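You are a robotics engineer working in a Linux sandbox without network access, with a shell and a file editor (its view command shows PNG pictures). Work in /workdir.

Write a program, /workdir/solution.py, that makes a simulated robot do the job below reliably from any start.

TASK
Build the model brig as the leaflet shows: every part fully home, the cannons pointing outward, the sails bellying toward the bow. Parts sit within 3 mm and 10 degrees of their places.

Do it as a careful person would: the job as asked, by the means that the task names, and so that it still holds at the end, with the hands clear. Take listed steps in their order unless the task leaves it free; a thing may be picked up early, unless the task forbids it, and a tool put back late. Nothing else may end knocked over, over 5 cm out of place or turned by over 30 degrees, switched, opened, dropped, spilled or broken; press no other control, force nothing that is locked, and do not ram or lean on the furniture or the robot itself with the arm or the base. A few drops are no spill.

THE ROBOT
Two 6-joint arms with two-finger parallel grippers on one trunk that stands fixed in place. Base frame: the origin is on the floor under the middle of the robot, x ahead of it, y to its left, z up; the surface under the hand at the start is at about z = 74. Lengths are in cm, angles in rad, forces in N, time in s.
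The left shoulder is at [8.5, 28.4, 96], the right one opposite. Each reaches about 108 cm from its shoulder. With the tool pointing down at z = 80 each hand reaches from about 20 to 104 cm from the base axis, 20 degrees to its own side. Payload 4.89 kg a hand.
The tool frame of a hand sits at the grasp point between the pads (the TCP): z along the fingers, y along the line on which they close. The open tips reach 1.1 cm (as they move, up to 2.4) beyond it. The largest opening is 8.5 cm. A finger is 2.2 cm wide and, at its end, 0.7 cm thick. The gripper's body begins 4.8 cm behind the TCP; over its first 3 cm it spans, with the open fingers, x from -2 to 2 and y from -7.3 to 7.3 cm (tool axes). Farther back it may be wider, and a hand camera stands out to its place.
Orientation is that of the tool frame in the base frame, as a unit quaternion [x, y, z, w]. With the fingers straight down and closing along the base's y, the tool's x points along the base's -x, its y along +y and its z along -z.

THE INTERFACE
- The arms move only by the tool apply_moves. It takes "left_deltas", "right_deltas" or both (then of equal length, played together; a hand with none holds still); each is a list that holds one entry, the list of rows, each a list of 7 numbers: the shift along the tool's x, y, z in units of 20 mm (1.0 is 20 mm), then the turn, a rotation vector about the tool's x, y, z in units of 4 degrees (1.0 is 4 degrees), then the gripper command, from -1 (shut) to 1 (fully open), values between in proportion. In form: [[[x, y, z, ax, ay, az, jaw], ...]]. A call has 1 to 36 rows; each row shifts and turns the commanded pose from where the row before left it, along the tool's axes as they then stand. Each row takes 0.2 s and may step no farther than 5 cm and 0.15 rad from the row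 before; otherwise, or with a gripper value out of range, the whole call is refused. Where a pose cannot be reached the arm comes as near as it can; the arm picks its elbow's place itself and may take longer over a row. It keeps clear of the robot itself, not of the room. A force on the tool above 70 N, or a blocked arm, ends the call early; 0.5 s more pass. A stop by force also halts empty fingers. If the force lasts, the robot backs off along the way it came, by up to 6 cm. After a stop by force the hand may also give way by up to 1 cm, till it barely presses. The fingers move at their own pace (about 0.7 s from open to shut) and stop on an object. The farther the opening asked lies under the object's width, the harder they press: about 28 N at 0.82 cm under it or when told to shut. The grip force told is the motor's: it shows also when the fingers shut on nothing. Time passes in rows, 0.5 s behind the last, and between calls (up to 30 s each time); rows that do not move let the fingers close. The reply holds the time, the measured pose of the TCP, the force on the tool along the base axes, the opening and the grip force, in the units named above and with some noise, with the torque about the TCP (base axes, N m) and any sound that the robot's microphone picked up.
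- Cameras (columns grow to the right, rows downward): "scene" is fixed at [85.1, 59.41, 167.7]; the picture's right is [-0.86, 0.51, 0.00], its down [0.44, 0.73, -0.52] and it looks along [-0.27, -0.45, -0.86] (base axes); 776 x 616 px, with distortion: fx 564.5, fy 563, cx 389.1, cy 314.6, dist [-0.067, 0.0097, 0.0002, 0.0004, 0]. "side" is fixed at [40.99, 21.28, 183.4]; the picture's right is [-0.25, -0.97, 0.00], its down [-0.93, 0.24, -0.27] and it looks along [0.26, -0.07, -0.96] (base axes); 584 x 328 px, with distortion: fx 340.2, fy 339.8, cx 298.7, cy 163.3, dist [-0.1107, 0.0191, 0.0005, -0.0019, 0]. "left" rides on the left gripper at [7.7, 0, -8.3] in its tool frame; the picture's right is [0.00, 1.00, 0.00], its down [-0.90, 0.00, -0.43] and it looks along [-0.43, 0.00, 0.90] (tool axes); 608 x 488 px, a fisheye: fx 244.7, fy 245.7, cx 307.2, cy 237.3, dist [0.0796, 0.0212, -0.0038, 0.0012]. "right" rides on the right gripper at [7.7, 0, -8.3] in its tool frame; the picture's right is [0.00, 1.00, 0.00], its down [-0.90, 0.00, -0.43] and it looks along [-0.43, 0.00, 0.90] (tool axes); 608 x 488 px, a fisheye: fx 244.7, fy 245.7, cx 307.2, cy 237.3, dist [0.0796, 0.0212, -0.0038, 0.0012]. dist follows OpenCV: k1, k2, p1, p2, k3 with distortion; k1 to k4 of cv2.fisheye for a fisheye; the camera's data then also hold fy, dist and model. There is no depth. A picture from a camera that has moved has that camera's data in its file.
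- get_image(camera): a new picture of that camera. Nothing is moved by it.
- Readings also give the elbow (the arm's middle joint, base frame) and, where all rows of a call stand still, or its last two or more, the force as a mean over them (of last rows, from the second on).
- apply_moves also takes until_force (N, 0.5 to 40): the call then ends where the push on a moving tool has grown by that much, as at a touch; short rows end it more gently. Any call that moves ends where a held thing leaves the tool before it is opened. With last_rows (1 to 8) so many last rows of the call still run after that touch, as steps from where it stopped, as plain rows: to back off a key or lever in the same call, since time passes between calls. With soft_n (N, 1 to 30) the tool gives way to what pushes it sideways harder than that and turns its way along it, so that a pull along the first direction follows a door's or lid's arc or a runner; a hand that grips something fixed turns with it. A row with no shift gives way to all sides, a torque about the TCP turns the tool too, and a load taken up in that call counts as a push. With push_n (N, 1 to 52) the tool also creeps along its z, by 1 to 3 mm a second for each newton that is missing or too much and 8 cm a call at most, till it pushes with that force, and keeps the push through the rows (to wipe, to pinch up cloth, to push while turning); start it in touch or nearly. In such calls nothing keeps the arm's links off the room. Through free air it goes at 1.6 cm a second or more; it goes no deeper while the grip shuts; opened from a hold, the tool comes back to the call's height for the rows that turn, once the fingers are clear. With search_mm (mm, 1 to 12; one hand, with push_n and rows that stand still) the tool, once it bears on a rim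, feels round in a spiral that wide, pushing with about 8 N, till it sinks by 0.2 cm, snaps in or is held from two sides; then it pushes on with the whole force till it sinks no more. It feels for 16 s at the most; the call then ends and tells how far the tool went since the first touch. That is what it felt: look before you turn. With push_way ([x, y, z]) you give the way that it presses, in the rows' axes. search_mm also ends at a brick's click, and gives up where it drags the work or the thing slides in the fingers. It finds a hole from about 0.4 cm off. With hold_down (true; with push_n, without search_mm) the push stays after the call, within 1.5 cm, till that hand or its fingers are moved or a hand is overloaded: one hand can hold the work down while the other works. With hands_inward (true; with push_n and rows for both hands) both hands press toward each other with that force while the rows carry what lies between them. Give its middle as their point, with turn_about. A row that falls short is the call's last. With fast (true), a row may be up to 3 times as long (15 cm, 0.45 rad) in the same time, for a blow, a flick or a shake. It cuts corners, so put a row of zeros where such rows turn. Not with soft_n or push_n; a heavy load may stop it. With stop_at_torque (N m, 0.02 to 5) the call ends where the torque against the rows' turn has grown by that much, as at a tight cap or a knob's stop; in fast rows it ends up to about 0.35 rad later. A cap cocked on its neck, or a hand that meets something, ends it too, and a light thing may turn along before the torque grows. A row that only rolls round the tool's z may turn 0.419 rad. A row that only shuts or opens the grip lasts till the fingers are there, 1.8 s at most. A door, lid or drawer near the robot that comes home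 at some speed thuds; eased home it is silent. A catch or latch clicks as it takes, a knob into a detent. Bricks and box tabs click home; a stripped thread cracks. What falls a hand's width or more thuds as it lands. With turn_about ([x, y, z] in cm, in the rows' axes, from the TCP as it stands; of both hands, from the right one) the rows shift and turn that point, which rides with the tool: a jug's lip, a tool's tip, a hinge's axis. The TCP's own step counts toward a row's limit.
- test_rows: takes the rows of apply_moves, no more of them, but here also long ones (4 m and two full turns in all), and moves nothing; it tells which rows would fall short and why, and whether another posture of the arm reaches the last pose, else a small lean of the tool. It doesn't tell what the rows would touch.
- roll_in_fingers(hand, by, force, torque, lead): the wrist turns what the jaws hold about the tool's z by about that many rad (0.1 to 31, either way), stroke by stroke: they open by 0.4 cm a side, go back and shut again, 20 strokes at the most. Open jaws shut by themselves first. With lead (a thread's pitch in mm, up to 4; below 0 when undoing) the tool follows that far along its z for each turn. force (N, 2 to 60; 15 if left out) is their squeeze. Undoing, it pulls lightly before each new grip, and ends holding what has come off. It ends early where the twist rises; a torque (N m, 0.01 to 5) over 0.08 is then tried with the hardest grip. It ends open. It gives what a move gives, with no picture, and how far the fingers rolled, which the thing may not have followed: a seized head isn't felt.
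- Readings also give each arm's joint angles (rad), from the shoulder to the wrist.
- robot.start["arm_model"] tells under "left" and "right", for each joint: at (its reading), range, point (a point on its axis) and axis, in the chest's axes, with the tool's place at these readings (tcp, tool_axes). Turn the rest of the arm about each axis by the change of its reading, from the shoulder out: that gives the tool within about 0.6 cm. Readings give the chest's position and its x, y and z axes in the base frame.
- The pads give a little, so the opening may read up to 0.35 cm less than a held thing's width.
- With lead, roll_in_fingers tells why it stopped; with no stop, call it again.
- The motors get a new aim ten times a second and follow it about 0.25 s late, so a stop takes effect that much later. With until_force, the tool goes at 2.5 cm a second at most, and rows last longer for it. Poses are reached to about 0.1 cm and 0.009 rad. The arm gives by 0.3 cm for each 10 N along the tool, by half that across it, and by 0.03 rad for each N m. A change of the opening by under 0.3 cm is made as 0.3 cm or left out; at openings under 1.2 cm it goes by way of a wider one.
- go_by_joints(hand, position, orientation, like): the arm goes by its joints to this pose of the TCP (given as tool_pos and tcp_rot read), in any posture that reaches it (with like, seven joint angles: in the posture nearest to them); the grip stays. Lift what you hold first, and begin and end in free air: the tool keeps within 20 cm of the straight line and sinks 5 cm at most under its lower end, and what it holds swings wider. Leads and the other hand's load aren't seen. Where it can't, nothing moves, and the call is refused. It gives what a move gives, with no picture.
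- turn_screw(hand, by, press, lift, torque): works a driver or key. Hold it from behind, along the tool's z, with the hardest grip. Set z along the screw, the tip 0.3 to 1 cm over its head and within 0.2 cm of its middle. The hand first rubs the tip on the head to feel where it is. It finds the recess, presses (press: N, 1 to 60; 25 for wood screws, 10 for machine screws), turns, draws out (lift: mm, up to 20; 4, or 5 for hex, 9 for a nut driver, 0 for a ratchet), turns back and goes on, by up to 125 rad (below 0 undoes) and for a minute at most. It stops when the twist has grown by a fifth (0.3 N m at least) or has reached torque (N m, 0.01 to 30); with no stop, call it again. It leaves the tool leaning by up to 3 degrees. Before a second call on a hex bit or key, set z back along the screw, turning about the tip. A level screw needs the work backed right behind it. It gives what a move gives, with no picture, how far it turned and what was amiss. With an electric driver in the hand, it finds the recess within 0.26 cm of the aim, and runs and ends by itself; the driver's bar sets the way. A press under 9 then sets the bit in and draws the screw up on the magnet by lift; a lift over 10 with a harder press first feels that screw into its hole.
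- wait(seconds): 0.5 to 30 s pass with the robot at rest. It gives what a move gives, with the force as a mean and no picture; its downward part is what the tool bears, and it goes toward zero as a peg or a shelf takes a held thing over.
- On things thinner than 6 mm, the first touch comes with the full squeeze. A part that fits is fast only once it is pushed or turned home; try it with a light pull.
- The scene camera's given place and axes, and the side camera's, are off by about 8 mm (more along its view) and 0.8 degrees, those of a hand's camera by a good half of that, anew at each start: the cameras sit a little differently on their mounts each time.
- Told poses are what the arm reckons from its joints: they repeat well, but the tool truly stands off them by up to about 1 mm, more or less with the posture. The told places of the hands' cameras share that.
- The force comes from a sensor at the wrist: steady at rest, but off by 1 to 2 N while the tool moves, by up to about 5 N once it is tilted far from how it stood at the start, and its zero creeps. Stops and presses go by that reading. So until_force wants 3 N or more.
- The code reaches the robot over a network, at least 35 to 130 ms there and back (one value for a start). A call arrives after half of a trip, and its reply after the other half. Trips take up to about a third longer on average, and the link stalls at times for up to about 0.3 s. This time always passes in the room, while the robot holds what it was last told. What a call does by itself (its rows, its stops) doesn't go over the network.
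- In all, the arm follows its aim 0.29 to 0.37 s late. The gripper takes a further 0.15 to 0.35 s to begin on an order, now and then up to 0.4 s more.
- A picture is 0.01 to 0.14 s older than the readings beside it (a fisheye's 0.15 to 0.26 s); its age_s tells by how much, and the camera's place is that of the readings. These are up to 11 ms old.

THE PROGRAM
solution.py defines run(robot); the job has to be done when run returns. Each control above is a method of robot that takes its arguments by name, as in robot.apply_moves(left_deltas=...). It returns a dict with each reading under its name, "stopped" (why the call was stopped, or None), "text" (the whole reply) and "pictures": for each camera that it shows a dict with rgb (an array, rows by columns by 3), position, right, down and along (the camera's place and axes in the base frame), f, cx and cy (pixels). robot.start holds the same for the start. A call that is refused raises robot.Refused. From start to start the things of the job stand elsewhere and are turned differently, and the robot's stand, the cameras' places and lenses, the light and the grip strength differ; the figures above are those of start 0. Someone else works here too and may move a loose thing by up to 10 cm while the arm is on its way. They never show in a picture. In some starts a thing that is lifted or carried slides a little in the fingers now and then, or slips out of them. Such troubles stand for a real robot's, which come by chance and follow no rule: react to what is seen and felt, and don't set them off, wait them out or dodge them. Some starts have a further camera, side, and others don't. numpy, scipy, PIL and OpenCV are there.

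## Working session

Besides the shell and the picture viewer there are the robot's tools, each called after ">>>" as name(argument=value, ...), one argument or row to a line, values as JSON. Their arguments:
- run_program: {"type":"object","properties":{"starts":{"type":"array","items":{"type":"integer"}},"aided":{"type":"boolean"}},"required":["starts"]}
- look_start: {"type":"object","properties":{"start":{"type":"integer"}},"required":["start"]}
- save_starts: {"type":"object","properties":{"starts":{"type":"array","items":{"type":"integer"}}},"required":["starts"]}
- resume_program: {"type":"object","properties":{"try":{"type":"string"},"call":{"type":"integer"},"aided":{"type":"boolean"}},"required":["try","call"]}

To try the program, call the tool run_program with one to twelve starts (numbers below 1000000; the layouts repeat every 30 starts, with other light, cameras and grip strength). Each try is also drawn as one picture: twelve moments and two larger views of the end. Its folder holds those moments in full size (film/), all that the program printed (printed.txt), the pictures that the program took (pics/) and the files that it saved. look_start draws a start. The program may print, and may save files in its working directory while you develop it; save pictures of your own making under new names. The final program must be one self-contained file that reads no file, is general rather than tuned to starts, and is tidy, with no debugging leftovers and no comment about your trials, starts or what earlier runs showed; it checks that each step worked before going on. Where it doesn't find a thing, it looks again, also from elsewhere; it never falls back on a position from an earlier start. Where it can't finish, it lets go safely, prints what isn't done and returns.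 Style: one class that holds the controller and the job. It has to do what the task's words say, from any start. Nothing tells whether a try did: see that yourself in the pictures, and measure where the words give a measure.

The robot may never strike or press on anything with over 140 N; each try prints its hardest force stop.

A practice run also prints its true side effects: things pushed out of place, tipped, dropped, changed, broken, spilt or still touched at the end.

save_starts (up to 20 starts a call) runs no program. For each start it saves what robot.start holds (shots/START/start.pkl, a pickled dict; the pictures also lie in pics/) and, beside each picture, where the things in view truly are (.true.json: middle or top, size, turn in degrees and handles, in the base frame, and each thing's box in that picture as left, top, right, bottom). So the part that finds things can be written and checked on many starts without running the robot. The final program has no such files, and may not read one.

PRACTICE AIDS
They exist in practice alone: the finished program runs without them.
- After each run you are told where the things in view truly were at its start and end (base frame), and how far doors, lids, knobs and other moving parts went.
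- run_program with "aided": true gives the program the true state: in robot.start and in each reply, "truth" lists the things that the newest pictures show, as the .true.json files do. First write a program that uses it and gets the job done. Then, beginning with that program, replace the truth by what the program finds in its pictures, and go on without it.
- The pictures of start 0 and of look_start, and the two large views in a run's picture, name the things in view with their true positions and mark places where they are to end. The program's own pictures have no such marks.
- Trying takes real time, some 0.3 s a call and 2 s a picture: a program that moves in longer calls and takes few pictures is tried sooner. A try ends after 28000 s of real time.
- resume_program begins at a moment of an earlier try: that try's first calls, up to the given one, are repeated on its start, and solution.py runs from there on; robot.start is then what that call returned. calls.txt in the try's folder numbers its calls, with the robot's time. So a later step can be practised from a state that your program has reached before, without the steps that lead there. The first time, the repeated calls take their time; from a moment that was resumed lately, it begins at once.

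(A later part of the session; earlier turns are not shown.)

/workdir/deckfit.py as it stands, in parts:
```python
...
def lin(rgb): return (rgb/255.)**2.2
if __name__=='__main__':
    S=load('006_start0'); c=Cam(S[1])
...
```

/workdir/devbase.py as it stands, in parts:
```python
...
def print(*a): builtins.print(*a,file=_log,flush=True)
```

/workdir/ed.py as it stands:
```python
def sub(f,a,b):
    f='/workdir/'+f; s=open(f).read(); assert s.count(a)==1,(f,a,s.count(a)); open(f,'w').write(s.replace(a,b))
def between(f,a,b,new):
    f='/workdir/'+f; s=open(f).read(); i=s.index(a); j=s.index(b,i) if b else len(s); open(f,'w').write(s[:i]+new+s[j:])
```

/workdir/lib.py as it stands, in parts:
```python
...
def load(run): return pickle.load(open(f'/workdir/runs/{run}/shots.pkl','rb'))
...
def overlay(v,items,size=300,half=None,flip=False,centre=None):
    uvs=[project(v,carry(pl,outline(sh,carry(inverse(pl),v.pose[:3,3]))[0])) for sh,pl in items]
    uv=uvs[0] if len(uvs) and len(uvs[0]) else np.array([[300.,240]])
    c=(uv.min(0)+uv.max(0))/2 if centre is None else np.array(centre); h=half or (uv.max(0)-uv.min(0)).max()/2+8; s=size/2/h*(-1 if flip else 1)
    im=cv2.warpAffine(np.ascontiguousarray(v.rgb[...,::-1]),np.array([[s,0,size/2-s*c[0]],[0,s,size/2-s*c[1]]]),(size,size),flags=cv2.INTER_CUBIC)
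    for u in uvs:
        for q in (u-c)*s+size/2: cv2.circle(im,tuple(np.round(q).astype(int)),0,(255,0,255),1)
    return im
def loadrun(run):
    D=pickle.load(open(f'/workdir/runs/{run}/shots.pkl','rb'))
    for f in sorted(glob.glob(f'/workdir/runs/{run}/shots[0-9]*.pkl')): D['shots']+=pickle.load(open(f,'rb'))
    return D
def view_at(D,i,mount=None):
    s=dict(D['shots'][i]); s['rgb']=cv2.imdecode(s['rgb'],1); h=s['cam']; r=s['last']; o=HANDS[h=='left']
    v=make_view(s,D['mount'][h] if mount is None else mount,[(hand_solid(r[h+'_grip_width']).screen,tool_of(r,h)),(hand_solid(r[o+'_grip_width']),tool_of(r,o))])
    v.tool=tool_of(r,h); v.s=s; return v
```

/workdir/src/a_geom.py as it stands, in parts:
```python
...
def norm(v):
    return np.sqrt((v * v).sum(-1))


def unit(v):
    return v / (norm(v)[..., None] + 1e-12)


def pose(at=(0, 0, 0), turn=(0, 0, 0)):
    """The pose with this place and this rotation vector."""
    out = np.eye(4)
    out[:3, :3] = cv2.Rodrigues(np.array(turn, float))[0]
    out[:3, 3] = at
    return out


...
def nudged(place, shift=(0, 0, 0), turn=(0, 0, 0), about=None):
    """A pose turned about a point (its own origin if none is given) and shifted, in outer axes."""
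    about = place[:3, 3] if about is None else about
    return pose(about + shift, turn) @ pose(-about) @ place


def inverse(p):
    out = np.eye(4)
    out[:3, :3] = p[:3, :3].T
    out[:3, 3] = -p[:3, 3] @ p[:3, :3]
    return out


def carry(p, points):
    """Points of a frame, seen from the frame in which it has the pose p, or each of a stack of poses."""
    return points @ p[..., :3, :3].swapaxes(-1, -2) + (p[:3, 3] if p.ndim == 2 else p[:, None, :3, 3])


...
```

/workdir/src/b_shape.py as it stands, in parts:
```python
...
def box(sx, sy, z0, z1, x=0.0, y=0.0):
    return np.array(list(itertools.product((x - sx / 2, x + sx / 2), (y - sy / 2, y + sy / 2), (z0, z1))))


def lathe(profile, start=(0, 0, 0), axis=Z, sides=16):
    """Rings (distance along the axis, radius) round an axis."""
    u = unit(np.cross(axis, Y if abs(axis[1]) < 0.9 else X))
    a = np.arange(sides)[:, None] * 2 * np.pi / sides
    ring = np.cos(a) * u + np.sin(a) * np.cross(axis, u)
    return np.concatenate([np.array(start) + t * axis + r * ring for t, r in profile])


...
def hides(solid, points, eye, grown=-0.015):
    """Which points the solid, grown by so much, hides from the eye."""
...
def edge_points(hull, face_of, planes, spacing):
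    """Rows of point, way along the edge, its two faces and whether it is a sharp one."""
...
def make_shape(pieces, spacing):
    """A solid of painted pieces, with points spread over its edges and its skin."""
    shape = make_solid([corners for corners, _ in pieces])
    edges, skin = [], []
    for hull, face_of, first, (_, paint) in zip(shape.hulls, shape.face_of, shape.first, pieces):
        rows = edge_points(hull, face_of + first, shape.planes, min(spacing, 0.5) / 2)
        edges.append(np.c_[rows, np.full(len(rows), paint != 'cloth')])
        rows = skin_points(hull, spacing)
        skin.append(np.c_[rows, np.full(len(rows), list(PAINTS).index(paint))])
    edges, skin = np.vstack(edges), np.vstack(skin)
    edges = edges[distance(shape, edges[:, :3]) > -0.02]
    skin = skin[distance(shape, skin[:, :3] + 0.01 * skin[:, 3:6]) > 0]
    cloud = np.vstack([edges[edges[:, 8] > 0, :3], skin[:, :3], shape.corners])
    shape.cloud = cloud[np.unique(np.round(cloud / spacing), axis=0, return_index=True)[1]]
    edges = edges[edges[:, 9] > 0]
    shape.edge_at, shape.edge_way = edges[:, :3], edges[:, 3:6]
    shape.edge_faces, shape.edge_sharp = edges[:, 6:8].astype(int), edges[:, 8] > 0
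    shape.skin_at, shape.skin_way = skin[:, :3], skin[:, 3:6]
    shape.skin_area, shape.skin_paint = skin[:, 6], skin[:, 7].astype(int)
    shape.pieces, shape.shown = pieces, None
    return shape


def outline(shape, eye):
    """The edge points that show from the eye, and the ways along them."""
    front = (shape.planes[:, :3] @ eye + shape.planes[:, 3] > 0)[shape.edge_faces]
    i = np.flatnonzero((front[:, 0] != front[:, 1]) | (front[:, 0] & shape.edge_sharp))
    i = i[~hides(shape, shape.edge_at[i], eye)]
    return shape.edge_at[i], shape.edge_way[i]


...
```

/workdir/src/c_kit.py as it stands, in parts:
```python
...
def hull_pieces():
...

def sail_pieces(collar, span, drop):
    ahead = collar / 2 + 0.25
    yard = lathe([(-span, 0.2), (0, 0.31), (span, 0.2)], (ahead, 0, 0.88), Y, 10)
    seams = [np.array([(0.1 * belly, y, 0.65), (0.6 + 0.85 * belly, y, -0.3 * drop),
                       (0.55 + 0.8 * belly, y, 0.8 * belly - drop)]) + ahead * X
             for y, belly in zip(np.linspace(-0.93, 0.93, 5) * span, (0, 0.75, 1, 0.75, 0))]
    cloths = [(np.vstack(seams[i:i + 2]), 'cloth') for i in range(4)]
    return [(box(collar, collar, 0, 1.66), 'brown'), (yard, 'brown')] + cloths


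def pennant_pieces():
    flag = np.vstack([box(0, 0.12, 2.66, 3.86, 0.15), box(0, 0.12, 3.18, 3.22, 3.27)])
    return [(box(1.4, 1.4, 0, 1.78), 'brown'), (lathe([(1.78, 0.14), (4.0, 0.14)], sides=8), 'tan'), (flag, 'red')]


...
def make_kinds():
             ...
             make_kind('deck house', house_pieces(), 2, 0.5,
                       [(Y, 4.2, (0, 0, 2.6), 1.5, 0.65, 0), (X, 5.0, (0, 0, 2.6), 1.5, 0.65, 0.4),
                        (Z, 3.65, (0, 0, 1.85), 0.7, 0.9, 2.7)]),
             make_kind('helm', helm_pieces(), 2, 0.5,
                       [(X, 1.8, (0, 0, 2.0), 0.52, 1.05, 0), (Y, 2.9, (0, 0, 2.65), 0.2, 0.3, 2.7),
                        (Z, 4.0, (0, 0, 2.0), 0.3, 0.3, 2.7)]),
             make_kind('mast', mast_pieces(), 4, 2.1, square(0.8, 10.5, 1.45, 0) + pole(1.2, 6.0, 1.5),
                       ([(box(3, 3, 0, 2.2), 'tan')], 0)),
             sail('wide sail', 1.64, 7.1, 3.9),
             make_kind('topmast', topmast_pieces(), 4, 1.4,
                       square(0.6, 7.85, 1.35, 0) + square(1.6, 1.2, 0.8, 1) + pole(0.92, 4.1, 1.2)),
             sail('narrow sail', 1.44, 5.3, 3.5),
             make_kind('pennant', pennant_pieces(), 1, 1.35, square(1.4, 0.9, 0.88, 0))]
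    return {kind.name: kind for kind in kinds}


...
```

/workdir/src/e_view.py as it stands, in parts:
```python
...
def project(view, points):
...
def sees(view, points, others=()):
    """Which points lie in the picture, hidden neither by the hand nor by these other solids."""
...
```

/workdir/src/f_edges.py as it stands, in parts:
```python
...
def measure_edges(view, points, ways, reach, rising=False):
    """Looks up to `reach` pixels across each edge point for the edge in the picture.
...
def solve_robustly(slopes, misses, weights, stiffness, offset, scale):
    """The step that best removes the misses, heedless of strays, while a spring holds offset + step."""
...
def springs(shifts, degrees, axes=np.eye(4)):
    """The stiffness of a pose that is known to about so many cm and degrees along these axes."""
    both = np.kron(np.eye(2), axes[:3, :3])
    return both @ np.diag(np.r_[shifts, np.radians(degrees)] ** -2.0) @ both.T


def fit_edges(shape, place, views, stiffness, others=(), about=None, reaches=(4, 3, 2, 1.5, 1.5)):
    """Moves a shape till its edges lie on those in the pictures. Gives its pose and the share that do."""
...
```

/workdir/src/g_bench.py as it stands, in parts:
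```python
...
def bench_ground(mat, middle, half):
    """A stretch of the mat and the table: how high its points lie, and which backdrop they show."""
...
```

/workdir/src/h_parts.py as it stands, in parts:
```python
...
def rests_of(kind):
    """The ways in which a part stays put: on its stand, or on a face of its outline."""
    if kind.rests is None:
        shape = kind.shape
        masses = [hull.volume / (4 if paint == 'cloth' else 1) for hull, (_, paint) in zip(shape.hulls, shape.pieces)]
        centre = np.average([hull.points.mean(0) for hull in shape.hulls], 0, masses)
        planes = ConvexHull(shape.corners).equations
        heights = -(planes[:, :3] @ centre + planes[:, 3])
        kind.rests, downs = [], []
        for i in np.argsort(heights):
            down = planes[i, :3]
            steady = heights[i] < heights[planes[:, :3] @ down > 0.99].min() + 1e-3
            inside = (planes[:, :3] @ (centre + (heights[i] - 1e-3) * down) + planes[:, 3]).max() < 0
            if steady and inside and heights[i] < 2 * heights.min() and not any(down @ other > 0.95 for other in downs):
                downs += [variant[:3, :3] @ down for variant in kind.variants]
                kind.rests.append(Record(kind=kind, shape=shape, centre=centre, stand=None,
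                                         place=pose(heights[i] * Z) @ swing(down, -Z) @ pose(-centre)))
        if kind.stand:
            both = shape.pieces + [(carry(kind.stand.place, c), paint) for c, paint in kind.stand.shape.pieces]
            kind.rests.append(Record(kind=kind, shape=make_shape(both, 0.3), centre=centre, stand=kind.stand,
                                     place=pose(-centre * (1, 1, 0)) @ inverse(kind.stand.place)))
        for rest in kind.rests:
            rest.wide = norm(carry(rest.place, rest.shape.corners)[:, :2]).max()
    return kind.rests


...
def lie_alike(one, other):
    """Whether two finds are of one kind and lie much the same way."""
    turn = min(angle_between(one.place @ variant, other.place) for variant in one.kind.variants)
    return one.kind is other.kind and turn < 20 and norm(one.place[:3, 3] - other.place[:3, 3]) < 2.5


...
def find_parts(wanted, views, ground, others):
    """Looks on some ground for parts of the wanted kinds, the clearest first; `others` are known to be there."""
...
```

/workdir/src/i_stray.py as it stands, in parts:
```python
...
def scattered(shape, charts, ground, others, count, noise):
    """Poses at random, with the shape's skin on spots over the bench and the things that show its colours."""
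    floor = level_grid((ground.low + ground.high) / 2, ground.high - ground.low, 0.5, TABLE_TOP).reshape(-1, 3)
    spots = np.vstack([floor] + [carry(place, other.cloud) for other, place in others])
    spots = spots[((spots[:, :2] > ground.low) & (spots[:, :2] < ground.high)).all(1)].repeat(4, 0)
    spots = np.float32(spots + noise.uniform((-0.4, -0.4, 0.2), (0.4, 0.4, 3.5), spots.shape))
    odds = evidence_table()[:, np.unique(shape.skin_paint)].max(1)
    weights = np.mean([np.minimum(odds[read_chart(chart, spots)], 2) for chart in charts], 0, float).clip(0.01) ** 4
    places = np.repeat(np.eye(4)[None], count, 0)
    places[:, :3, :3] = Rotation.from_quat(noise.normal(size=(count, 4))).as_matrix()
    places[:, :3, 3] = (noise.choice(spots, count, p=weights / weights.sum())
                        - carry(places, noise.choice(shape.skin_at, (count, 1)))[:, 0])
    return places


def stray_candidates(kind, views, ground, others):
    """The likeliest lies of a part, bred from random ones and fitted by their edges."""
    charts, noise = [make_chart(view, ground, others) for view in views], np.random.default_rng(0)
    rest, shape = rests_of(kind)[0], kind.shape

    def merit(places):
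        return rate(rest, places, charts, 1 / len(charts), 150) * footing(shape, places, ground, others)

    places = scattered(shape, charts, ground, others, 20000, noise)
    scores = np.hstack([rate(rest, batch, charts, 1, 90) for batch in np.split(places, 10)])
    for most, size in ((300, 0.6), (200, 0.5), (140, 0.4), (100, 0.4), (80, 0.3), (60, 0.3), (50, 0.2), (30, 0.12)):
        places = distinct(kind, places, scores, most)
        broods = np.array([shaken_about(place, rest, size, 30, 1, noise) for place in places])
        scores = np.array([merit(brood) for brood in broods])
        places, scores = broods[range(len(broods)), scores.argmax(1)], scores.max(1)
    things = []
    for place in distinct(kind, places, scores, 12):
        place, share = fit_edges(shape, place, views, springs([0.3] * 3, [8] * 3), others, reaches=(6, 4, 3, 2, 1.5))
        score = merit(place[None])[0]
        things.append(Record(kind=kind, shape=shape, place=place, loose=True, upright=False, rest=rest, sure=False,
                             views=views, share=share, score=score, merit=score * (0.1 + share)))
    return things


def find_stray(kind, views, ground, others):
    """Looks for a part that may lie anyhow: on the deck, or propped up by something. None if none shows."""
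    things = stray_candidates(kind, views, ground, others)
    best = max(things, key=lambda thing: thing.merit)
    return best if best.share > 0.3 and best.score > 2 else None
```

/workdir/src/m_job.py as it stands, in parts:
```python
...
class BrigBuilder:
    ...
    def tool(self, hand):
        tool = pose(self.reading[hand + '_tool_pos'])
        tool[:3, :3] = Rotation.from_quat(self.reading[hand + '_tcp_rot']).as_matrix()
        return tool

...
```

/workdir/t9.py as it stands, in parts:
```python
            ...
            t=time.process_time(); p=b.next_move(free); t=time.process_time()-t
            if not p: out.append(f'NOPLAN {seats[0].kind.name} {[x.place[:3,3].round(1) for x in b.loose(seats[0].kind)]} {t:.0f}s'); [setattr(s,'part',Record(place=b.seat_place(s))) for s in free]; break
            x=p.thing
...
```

```bash
cd /workdir && cat > cases.py <<'E'
from devlib import *
import functools
KINDS=make_kinds(); HS=make_shape(hull_pieces(),0.5)
@functools.lru_cache(1)
def run_of(r): return loadrun(r)
def case(r,k):
    D=run_of(r if 'start' in r else r.replace('_','_start')); c=D['cases'][k]
    def shape(n): return KINDS[n].shape if isinstance(n,str) else HS if len(n)>20 else make_shape(n,1.2 if n[0][1]=='print' else 0.4)
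    return Record(views=[view_at(D,i) for i in c['views']],ground=bench_ground(c['mat'],(c['low']+c['high'])/2,(c['high']-c['low'])/2),others=[(shape(n),p) for n,p in c['world']],
                  kind=c['kind'] and KINDS[c['kind']],missing=[KINDS[n] for n in c['missing']],mat=c['mat'],D=D,raw=c)
def sheet(ims,n=4,f='o.png'):
    ims=ims+[np.zeros_like(ims[0])]*(-len(ims)%n); cv2.imwrite(f,np.vstack([np.hstack(ims[i:i+n]) for i in range(0,len(ims),n)]))
def crops(c,at,items=(),r=10,size=330,n=4):
    at=np.array(at,float); V=sorted(c.views,key=lambda v:norm(v.pose[:3,3]-at))[:n]
    ims=[overlay(v,items,size,half=r*245/norm(v.pose[:3,3]-at),centre=project(v,at[None])[0]) for v in V]
    return ims+[np.zeros_like(ims[0])]*(n-len(ims))
E
python3 - <<'E'
from cases import *
ims=crops(case('022_63',36),(83,39,80))+crops(case('022_63',40),(92.5,21,76))+crops(case('022_84',10),(69.5,0.8,83))+crops(case('022_83',18),(76,-8,76))
sheet(ims)
E
```

```text
(no output)
```

View /workdir/o.png

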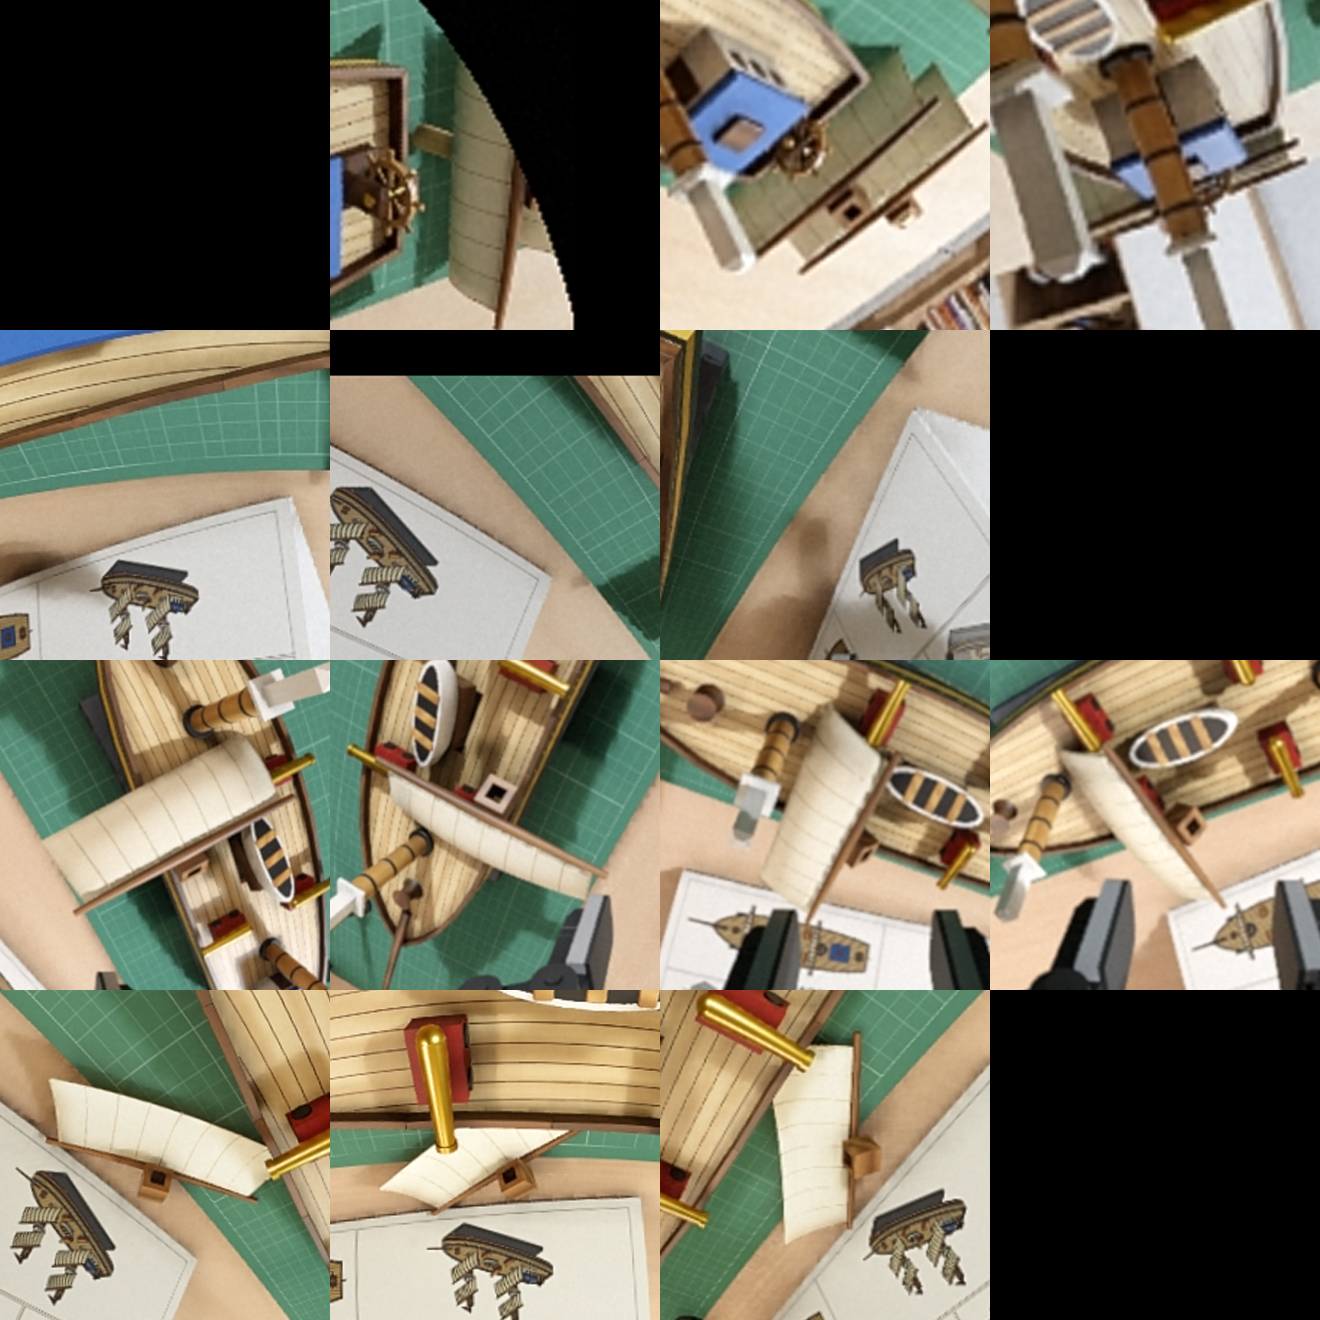

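```bash
cd /workdir && grep -h "left the tool" runs/02*/log.txt | sed 's/.*\] w //' | cut -c1-22 | tr '\n' ';'; cat > t39.py <<'E'
from cases import *
S=[]
for r in sorted(glob.glob('runs/021_*'))[:6]+['runs/022_start69']:
    D=loadrun(r[5:])
    for i,s in enumerate(D['shots']):
        v=None
        for j,(n,p,l) in enumerate(s['world']):
            if n and 'sail' in n and norm(np.array(s['position'])-p[:3,3])<24:
                v=v or view_at(D,i); sh=KINDS[n].shape
                others=[(KINDS[m].shape if m in KINDS else HS,q) for k,(m,q,_) in enumerate(s['world']) if m and k!=j]
                if s['load']: others.append((KINDS[s['load'][0]].shape,v.tool@s['load'][1]))
                if sees(v,carry(p,sh.cloud[::10]),others).mean()>0.93:
                    q,share=fit_edges(sh,p,[v],springs([0.1]*3,[1,1,1]),others)
                    if share>0.4: w=Record(**{k:getattr(v,k) for k in('rgb','pose','lens','focal','centre','smooth','gains')},screens=[]); S.append((n,w,q,carry(inverse(q),v.pose[:3,3]),r))
print(len(S))
keep=[]
for s in sorted(S,key=lambda s:norm(s[3])):
    if sum(o[0]==s[0] and unit(o[3])@unit(s[3])>0.96 for o in keep)<1: keep.append(s)
print(len(keep)); pickle.dump([(n,vars(v),q,e,r) for n,v,q,e,r in keep],open('/tmp/sails.pkl','wb'))
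E
python3 t39.py; cat > t40.py <<'E'
from cases import *
S=[(n,Record(**v),q,e) for n,v,q,e,r in pickle.load(open('/tmp/sails.pkl','rb'))]
def draw(s,lines,size=400):
    n,v,q,e=s; uv=project(v,carry(q,KINDS[n].shape.cloud)); c=(uv.min(0)+uv.max(0))/2; h=np.ptp(uv,axis=0).max()/2+5; im=overlay(v,[],size,half=h,centre=c)
    for L in lines:
        for p in (project(v,carry(q,L))-c)*size/2/h+size/2: cv2.circle(im,tuple(np.int32(p.round())),1,(255,0,255),-1)
    cv2.putText(im,f'{n} {e.round()}',(3,14),0,0.5,(0,255,255)); return im
if __name__=='__main__':
    sheet([draw(s,[np.vstack([c for c,p in KINDS[s[0]].shape.pieces if p=='cloth'])]) for s in sorted(S,key=lambda s:s[0])[::max(1,len(S)//16)][:16]])
E
python3 t40.py
```

```text
0.0 stopped in row 7 (;0.0 stopped in row 8 (;0.0 stopped in row 1 (;1.72 stopped in row 12;0.0 stopped in row 5 (;0.0 stopped in row 4 (;0.0 stopped in row 7 (;0.0 stopped in row 15 ;0.0 stopped in row 10 ;0.0 stopped in row 6 (;0.0 stopped in row 8 (;0.0 stopped in row 24 ;2.92 stopped in row 25;111
30
```

View /workdir/o.png

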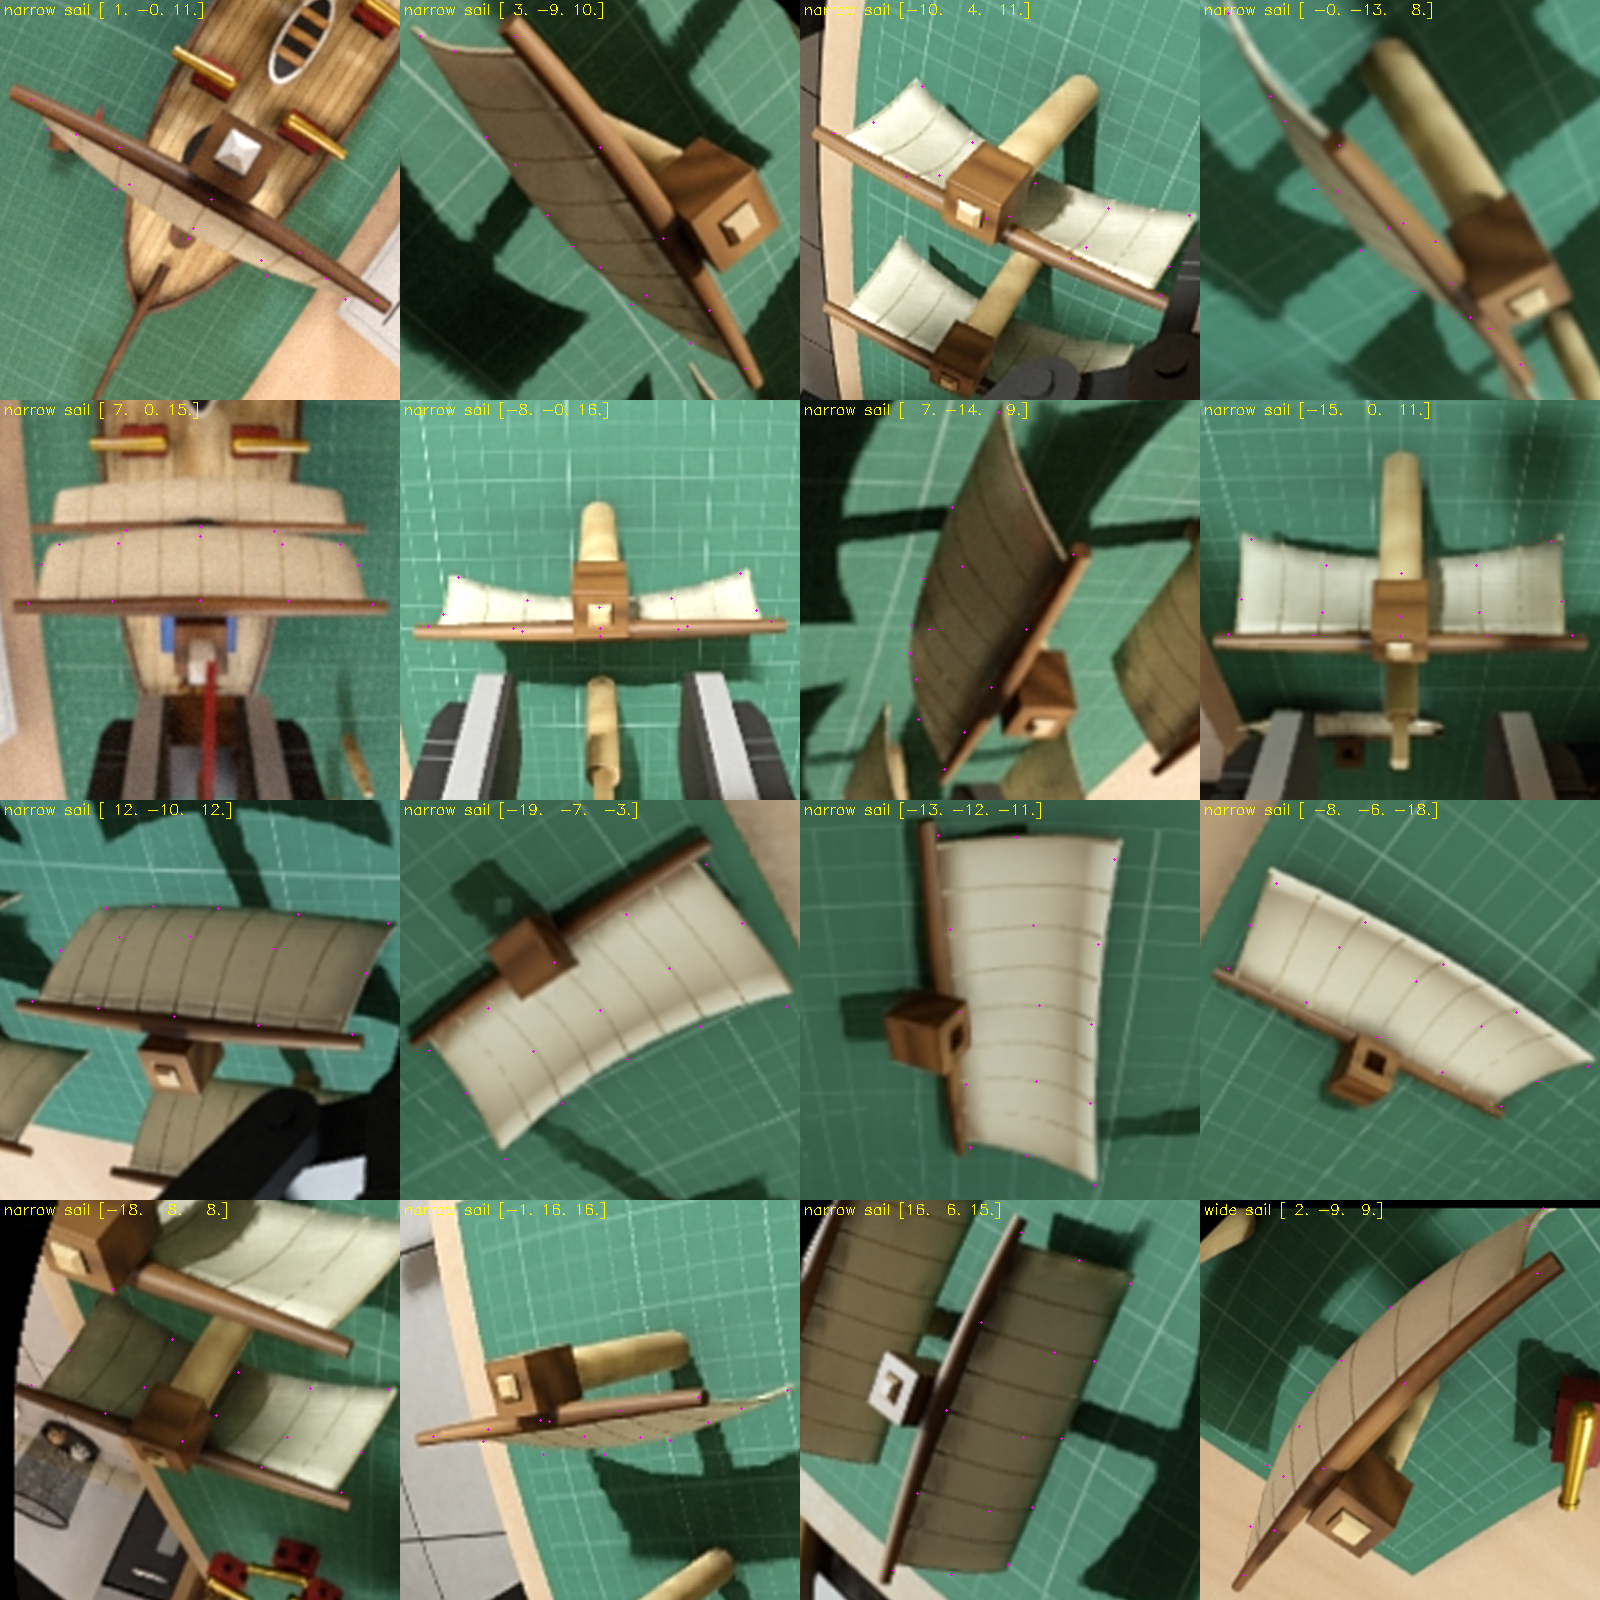

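```bash
cd /workdir && sed -i 's/>0.96 for o in keep)<1/>0.97 for o in keep)<2/; s/\[:6\]+\[/+[/; s/<24:/<27:/' t39.py && python3 t39.py && cat > t41.py <<'E'
from t40 import *
def surf(P,u,v,ahead):
    x0,B,a,c,W0,W1,H,R,d=P
    return np.stack([ahead+x0+B*np.sin(a*v)*(1-c*u*u),u*(W0+W1*v),0.62-v*H+R*(1-u*u-d*u*u*(1-u*u))*v*v],-1)
def curves(P,ahead,eye):
    v=np.linspace(0.1,0.95,14); u=np.linspace(-0.97,0.97,40)
    U=[np.ones(14),-np.ones(14),u]; V=[v,v,np.ones(40)]; T=[(0,1),(0,1),(1,0)]
    g=np.linspace(0.05,0.95,60); uu,vv=np.meshgrid(u,g); p=surf(P,uu,vv,ahead)
    s=(np.cross(surf(P,uu+1e-3,vv,ahead)-p,surf(P,uu,vv+1e-3,ahead)-p)*(eye-p)).sum(-1)
    i,j=np.nonzero(s[1:]*s[:-1]<0)
    if len(i)>12: U.append(u[j]); V.append(g[i]); T.append((1,0))
    way=np.vstack([unit(surf(P,a+1e-3*t[0],b+1e-3*t[1],ahead)-surf(P,a,b,ahead)) for a,b,t in zip(U,V,T)])
    return np.hstack(U),np.hstack(V),way
ims=[]
for n,ahead,P in (('narrow sail',0.97,[0,1.5,2.2,0.6,4.7,0.2,4.1,0.8,0]),('wide sail',1.07,[0,1.5,2.2,0.6,6.4,0.2,4.5,0.8,0])):
    P=np.array(P,float); P0=P.copy(); sh=KINDS[n].shape; hard=make_shape(sh.pieces[:2],0.3); A=[s for s in S if s[0]==n]; M=np.zeros((len(A),6))
    for reach in (6,5,4,3,3,2,2,1.5,1.5):
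        rows=[]
        for k,(_,v,q,e) in enumerate(A):
            q=nudged(q,M[k,:3],M[k,3:]); U,V,way=curves(P,ahead,e); pts=surf(P,U,V,ahead); ok=~hides(hard,pts,e); U,V,way,pts=U[ok],V[ok],way[ok],pts[ok]
            J=np.stack([(surf(P+1e-3*d,U,V,ahead)-pts)*1e3@q[:3,:3].T for d in np.eye(9)],-1)
            a,w=outline(hard,e); ok=~hides(sh,a,e); pts=np.vstack([pts,a[ok]]); way=np.vstack([way,w[ok]]); J=np.vstack([J,np.zeros((ok.sum(),3,9))])
            at=carry(q,pts); g,miss,clear=measure_edges(v,at,way@q[:3,:3].T,reach); own=np.zeros((len(at),6*len(A))); own[:,6*k:6*k+6]=np.c_[g,np.cross(at-q[:3,3],g)]
            rows.append(np.c_[np.einsum('ni,nij->nj',g,J),own,miss,clear*sees(v,at)])
        rows=np.vstack(rows); K=np.diag(np.r_[[0.3]*8,0.1,np.hstack([[0.02]*3+[0.004 if s[2][2,2]>0.95 else 0.03]*3 for s in A])]**-2.)
        step=solve_robustly(rows[:,:-2],rows[:,-2],rows[:,-1],K,np.r_[P-P0,M.ravel()],0.3*reach); P+=step[:9]; M+=step[9:].reshape(-1,6)
    cl=abs(rows[:,:9]).sum(1)>0; good=rows[:,-1]*(abs(rows[:,-2])<0.8)
    print(n,len(A),P.round(3),'share cloth',good[cl].mean(),'hard',good[~cl].mean())
    for k in range(0,len(A),len(A)//6)[:6]:
        s=A[k]; U,V,_=curves(P,ahead,s[3]); ims.append(draw((n,s[1],nudged(s[2],M[k,:3],M[k,3:]),s[3]),[surf(P,U,V,ahead)],380))
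sheet(ims)
E
python3 t41.py
```

```text
202
67
narrow sail 35 [0.117 1.341 2.206 0.629 4.736 0.494 4.212 0.559 0.008] share cloth 0.6040422493876747 hard 0.6901568662373629
wide sail 32 [0.101 1.317 2.199 0.627 6.279 0.656 4.558 0.599 0.006] share cloth 0.5215290472276908 hard 0.7120807445988426
```

View /workdir/o.png

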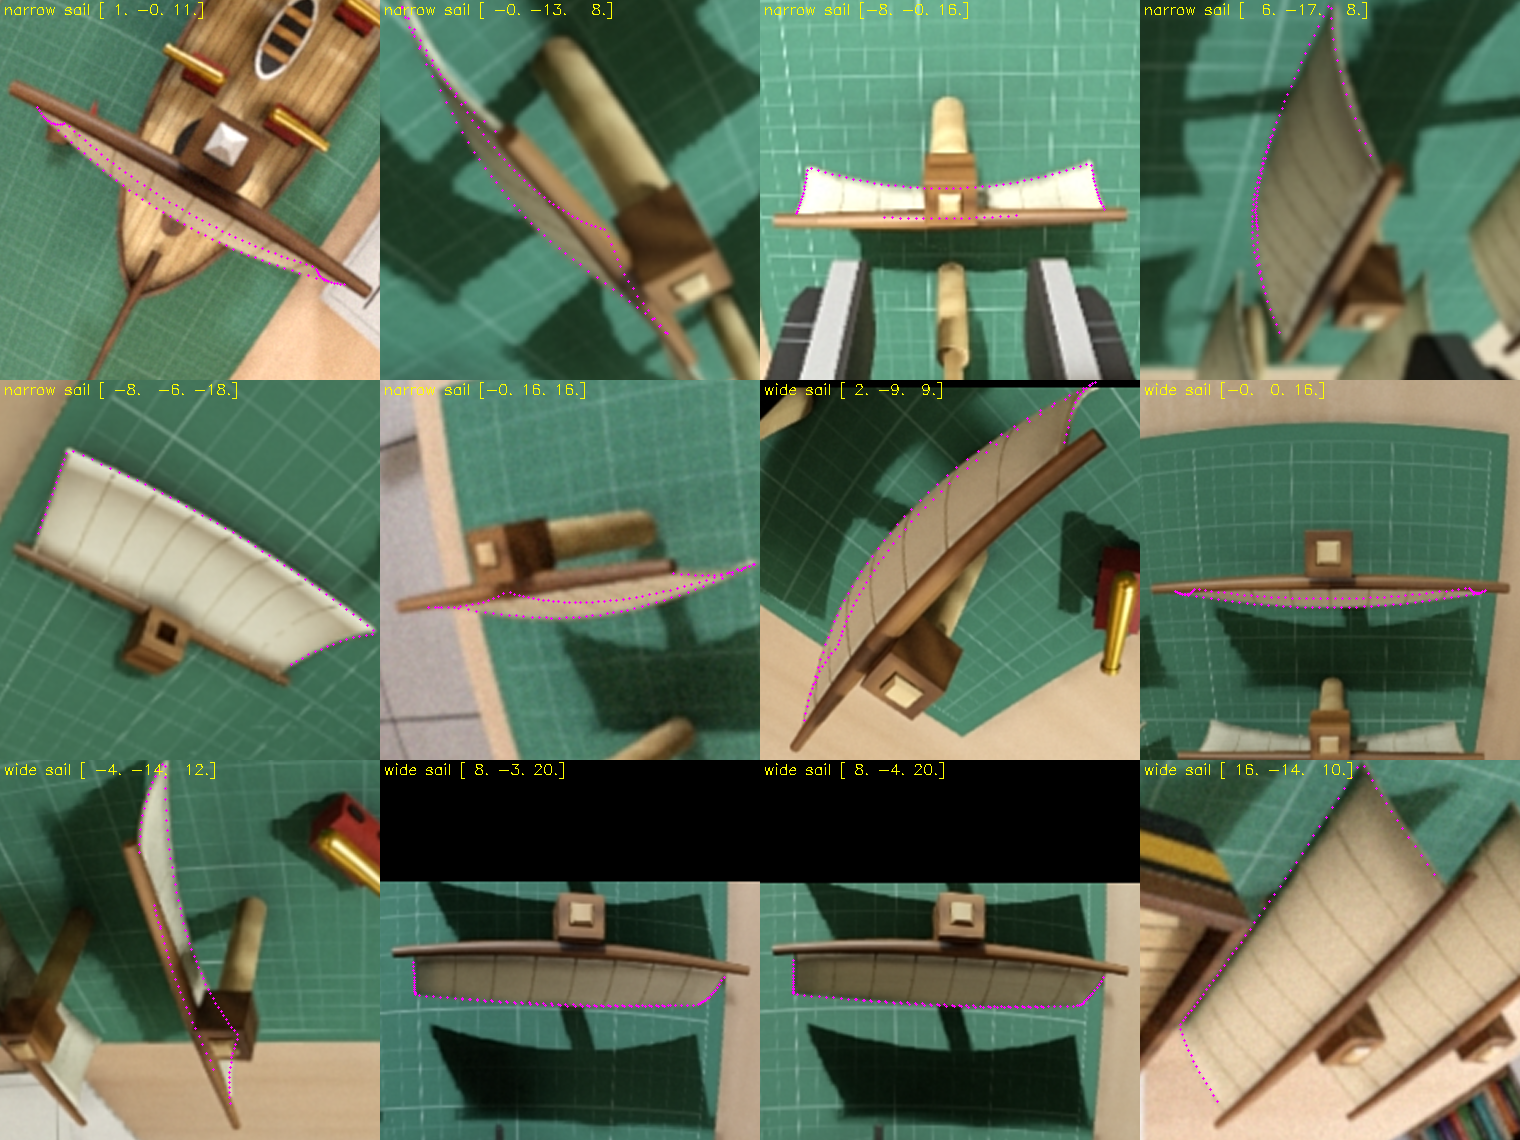

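```bash
cd /workdir && python3 - <<'E'
from ed import *
between('src/c_kit.py',"def sail_pieces(","def pennant_pieces",'''def sail_pieces(collar, span, drop):
    ahead = collar / 2 + 0.25
    yard = lathe([(-span, 0.2), (0, 0.31), (span, 0.2)], (ahead, 0, 0.88), Y, 10)
    u, v = np.meshgrid(np.linspace(-1, 1, 7), np.linspace(0, 1, 5))
    net = np.dstack([ahead + 0.11 + 1.33 * np.sin(2.2 * v) * (1 - 0.63 * u * u), span * u * (0.889 + 0.093 * v),
                     0.62 - drop * v * (1 - 0.132 * v * (1 - u * u))])
    cloths = [(net[i:i + 3, j:j + 2].reshape(-1, 3), 'cloth') for i in (0, 2) for j in range(6)]
    return [(box(collar, collar, 0, 1.66), 'brown'), (yard, 'brown')] + cloths


''')
sub('src/c_kit.py',"1.64, 7.1, 3.9)","1.64, 7.1, 4.56)")
sub('src/c_kit.py',"1.44, 5.3, 3.5)","1.44, 5.3, 4.21)")
sub('src/b_shape.py',"""        rows = edge_points(hull, face_of + first, shape.planes, min(spacing, 0.5) / 2)
        edges.append(np.c_[rows, np.full(len(rows), paint != 'cloth')])
""","""        edges.append(edge_points(hull, face_of + first, shape.planes, min(spacing, 0.5) / 2))
""")
sub('src/b_shape.py',"""    edges = edges[edges[:, 9] > 0]
""","""    shared = KDTree(edges[:, :3]).query(edges[:, :3], 2)[0][:, 1] < 1e-6
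    edges = edges[~shared]
""")
sub('src/h_parts.py',"""        masses = [hull.volume / (4 if paint == 'cloth' else 1) for hull, (_, paint) in zip(shape.hulls, shape.pieces)]
        centre = np.average([hull.points.mean(0) for hull in shape.hulls], 0, masses)
""","""        centre = np.average([hull.points.mean(0) for hull in shape.hulls], 0, [hull.volume for hull in shape.hulls])
""")
E
cat > t42.py <<'E'
import glob,sys
for d in ('old/src8','src'):
    G={}; exec(''.join(open(f).read() for f in sorted(glob.glob(f'/workdir/{d}/[a-y]_*.py'))),G); np=G['np']
    print(d,[(n[:6],len(k.shape.edge_at),len(k.shape.planes),len(k.shape.cloud),len(k.shape.skin_at)) for n,k in G['make_kinds']().items()])
    for n,k in G['make_kinds']().items():
        if 'sail' in n: print('  ',n,[(r.place[2].round(2).tolist()) for r in G['rests_of'](k)],k.rests[0].centre.round(2))
E
python3 t42.py; python3 - <<'E'
from cases import *
for r,k,n in (('022_69',12,'wide sail'),('022_69',16,'narrow sail'),('022_73',19,'wide sail'),('022_73',20,'wide sail'),('022_73',21,'wide sail')):
    c=case(r,k); F=find_parts([KINDS[n]],c.views,c.ground,c.others); s=find_stray(KINDS[n],c.views,c.ground,c.others)
    for f in F+[s]*bool(s): print(r,k,f.place[:3,3].round(2),f.place[2,:3].round(2),round(f.score),round(f.share,2))
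E
```

```text
old/src8 [('cannon', 612, 68, 281, 329), ('boat', 846, 100, 504, 569), ('deck h', 974, 46, 950, 1123), ('helm', 496, 46, 322, 422), ('mast', 1172, 100, 525, 594), ('wide s', 1077, 60, 1325, 1697), ('topmas', 1016, 68, 522, 614), ('narrow', 831, 60, 916, 1202), ('pennan', 362, 22, 153, 228)]
   wide sail [[-0.88, -0.02, -0.47, 1.66], [0.85, 0.0, 0.53, 0.7], [0.0, 0.0, 1.0, 5.22]] [ 0.97  0.   -0.01]
   narrow sail [[-0.87, -0.02, -0.5, 1.58], [0.84, 0.0, 0.54, 0.61], [0.0, 0.0, 1.0, 5.22]] [ 0.86 -0.    0.12]
src [('cannon', 612, 68, 281, 329), ('boat', 846, 100, 504, 569), ('deck h', 974, 46, 950, 1123), ('helm', 492, 46, 322, 422), ('mast', 1172, 100, 525, 594), ('wide s', 2211, 124, 1125, 1723), ('topmas', 1016, 68, 522, 614), ('narrow', 1743, 124, 821, 1234), ('pennan', 362, 22, 153, 228)]
   wide sail [[-0.93, 0.02, -0.37, 1.63], [0.85, 0.0, 0.52, 0.7], [0.0, 0.0, 1.0, 5.22]] [ 0.96  0.   -0.05]
   narrow sail [[-0.92, -0.02, -0.4, 1.55], [0.85, 0.0, 0.52, 0.61], [0.0, 0.0, 1.0, 5.22]] [0.86 0.   0.07]
022_69 12 [64.13 -2.23 75.53] [0.86 0.01 0.51] 142 0.69
022_69 12 [64.13 -2.23 75.53] [0.86 0.01 0.51] 135 0.69
022_69 16 [64.06 17.74 76.24] [-0.89 -0.   -0.46] 119 0.61
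022_69 16 [64.06 17.74 76.23] [-0.89 -0.   -0.46] 122 0.61
022_73 19 [ 64.9  -16.56  75.62] [0.85 0.07 0.52] 144 0.29
022_73 19 [ 57.94 -12.56  77.73] [-0.97  0.24 -0.11] 164 0.62
022_73 20 [ 58.24 -12.94  76.54] [-0.96  0.13 -0.23] 165 0.41
022_73 20 [ 58.06 -12.51  77.66] [-0.97  0.23 -0.11] 164 0.6
022_73 21 [ 64.74 -17.24  75.95] [0.81 0.03 0.58] 158 0.35
022_73 21 [ 58.41 -12.02  77.68] [-0.97  0.22 -0.12] 166 0.59
```

```bash
cd /workdir && cat > t43.py <<'E'
from cases import *
CASES=[('022_84',10),('022_83',17),('022_83',18),('022_66',20),('022_66',21),('022_66',22),('022_73',17),('022_73',18),('022_73',19),('022_63',38),('022_63',39),('022_63',40),('022_63',41),('022_84',11),
 ('022_66',10),('022_66',11),('022_66',14),('022_66',15),('022_73',13),('022_73',14),('022_69',6),('022_69',7),('022_69',8),('022_69',9),('022_83',10),('022_83',12),('022_69',3),('022_84',5),('022_63',19),('022_63',22),('022_63',26),('022_63',30),('022_73',24),('022_73',28),('022_66',17),('022_73',7)]
if __name__=='__main__':
    ims=[]
    for r,k in CASES[int(sys.argv[1]):int(sys.argv[2])]:
        c=case(r,k); t=time.process_time(); T=sorted(stray_candidates(c.kind,c.views,c.ground,c.others),key=lambda t:-t.merit); t=time.process_time()-t; b=T[0]
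        o=[x for x in T if not lie_alike(x,b)][:1]
        print(r,k,c.kind.name,f'{t:.0f}s',*[f'| {x.place[:3,3].round(1)} {x.place[2,:3].round(1)} {x.score:.0f}/{x.share:.2f}' for x in [b]+o],flush=True)
        im=crops(c,carry(b.place,b.shape.middle),[(b.shape,b.place)],b.shape.radius*1.3+1,260,2); cv2.putText(im[0],f'{r} {k}',(3,14),0,0.5,(0,255,255)); ims+=im
    sheet(ims,6,sys.argv[3] if len(sys.argv)>3 else 'o.png')
E
python3 - <<'E'
from ed import *
sub('src/i_stray.py',"noise.uniform((-0.4, -0.4, 0.2), (0.4, 0.4, 3.5), spots.shape)","noise.uniform((-0.4, -0.4, 0.2), (0.4, 0.4, 2.5 + shape.radius / 2), spots.shape)")
sub('src/i_stray.py',"""    for most, size in ((300, 0.6), (200, 0.5), (140, 0.4), (100, 0.4), (80, 0.3), (60, 0.3), (50, 0.2), (30, 0.12)):
""","""    for most, size in zip(np.geomspace(300, 30, 12, dtype=int), np.geomspace(0.4 + shape.radius / 8, 0.12, 12)):
""")
E
python3 t43.py 0 14
```

```text
022_84 10 wide sail 9s | [69.5  2.2 83.4] [ 0.8 -0.   0.7] 67/0.49 | [69.8  1.7 85.5] [-1.   0.1 -0.1] 52/0.28
022_83 17 wide sail 7s | [77.  -7.3 76.4] [-0.9  0.  -0.4] 51/0.74 | [76.9 -7.6 75.6] [ 1.   0.3 -0.1] 49/0.38
022_83 18 wide sail 6s | [78.  -8.6 76.5] [-0.9 -0.  -0.4] 52/0.47 | [77.5 -8.  74.5] [0.9 0.1 0.4] 53/0.34
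022_66 20 wide sail 10s | [ 75.1 -11.5  86.9] [-0.5 -0.   0.9] 47/0.50 | [ 74.9 -14.7  85.1] [0.3 0.1 0.9] 37/0.30
022_66 21 wide sail 8s | [ 75.2 -12.   86.4] [-0.6 -0.1  0.8] 18/0.30 | [ 75.3 -14.5  84.5] [0.2 0.1 1. ] 16/0.32
022_66 22 wide sail 8s | [ 74.9 -11.3  86.9] [-0.7 -0.   0.7] 38/0.70 | [ 75.7 -14.   83. ] [ 0.8 -0.   0.6] 34/0.36
022_73 17 wide sail 8s | [72.5 -9.3 84.7] [-0.9  0.2 -0.4] 91/0.37 | [72.8 -8.5 82.3] [ 1.  -0.2 -0. ] 74/0.36
022_73 18 wide sail 6s | [72.6 -9.3 84.6] [-0.9  0.2 -0.4] 112/0.44 | [72.8 -9.3 83.2] [ 0.8 -0.1  0.6] 87/0.31
022_73 19 wide sail 5s | [ 57.6 -12.   78.6] [-0.9  0.4 -0.1] 153/0.33 | [ 58.3 -13.9  76.3] [-0.9  0.1 -0.5] 157/0.27
022_63 38 wide sail 4s | [85.9 41.7 79.8] [-0.2  0.   1. ] 111/0.42 | [86.5 42.7 78.7] [-0.9 -0.3 -0.1] 128/0.29
022_63 39 wide sail 5s | [96.1 34.9 75.7] [-1.   0.  -0.2] 77/0.15 | [95.1 31.6 77.2] [-1.  -0.1  0.2] 72/0.11
022_63 40 wide sail 6s | [95.2 17.1 78.1] [-0.8 -0.6 -0.2] 30/0.31 | [95.6 25.5 76.7] [0.5 0.  0.9] 43/0.16
022_63 41 wide sail 6s | [97.1 13.4 75.8] [-1.  -0.  -0.1] 42/0.36 | [95.9 12.5 77.2] [-0.9  0.   0.4] 53/0.18
022_84 11 wide sail 6s | [81.6 24.7 74.9] [0.9 0.  0.4] 44/0.23 | [82.2 22.2 76. ] [-1.   0.  -0.1] 44/0.16
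```

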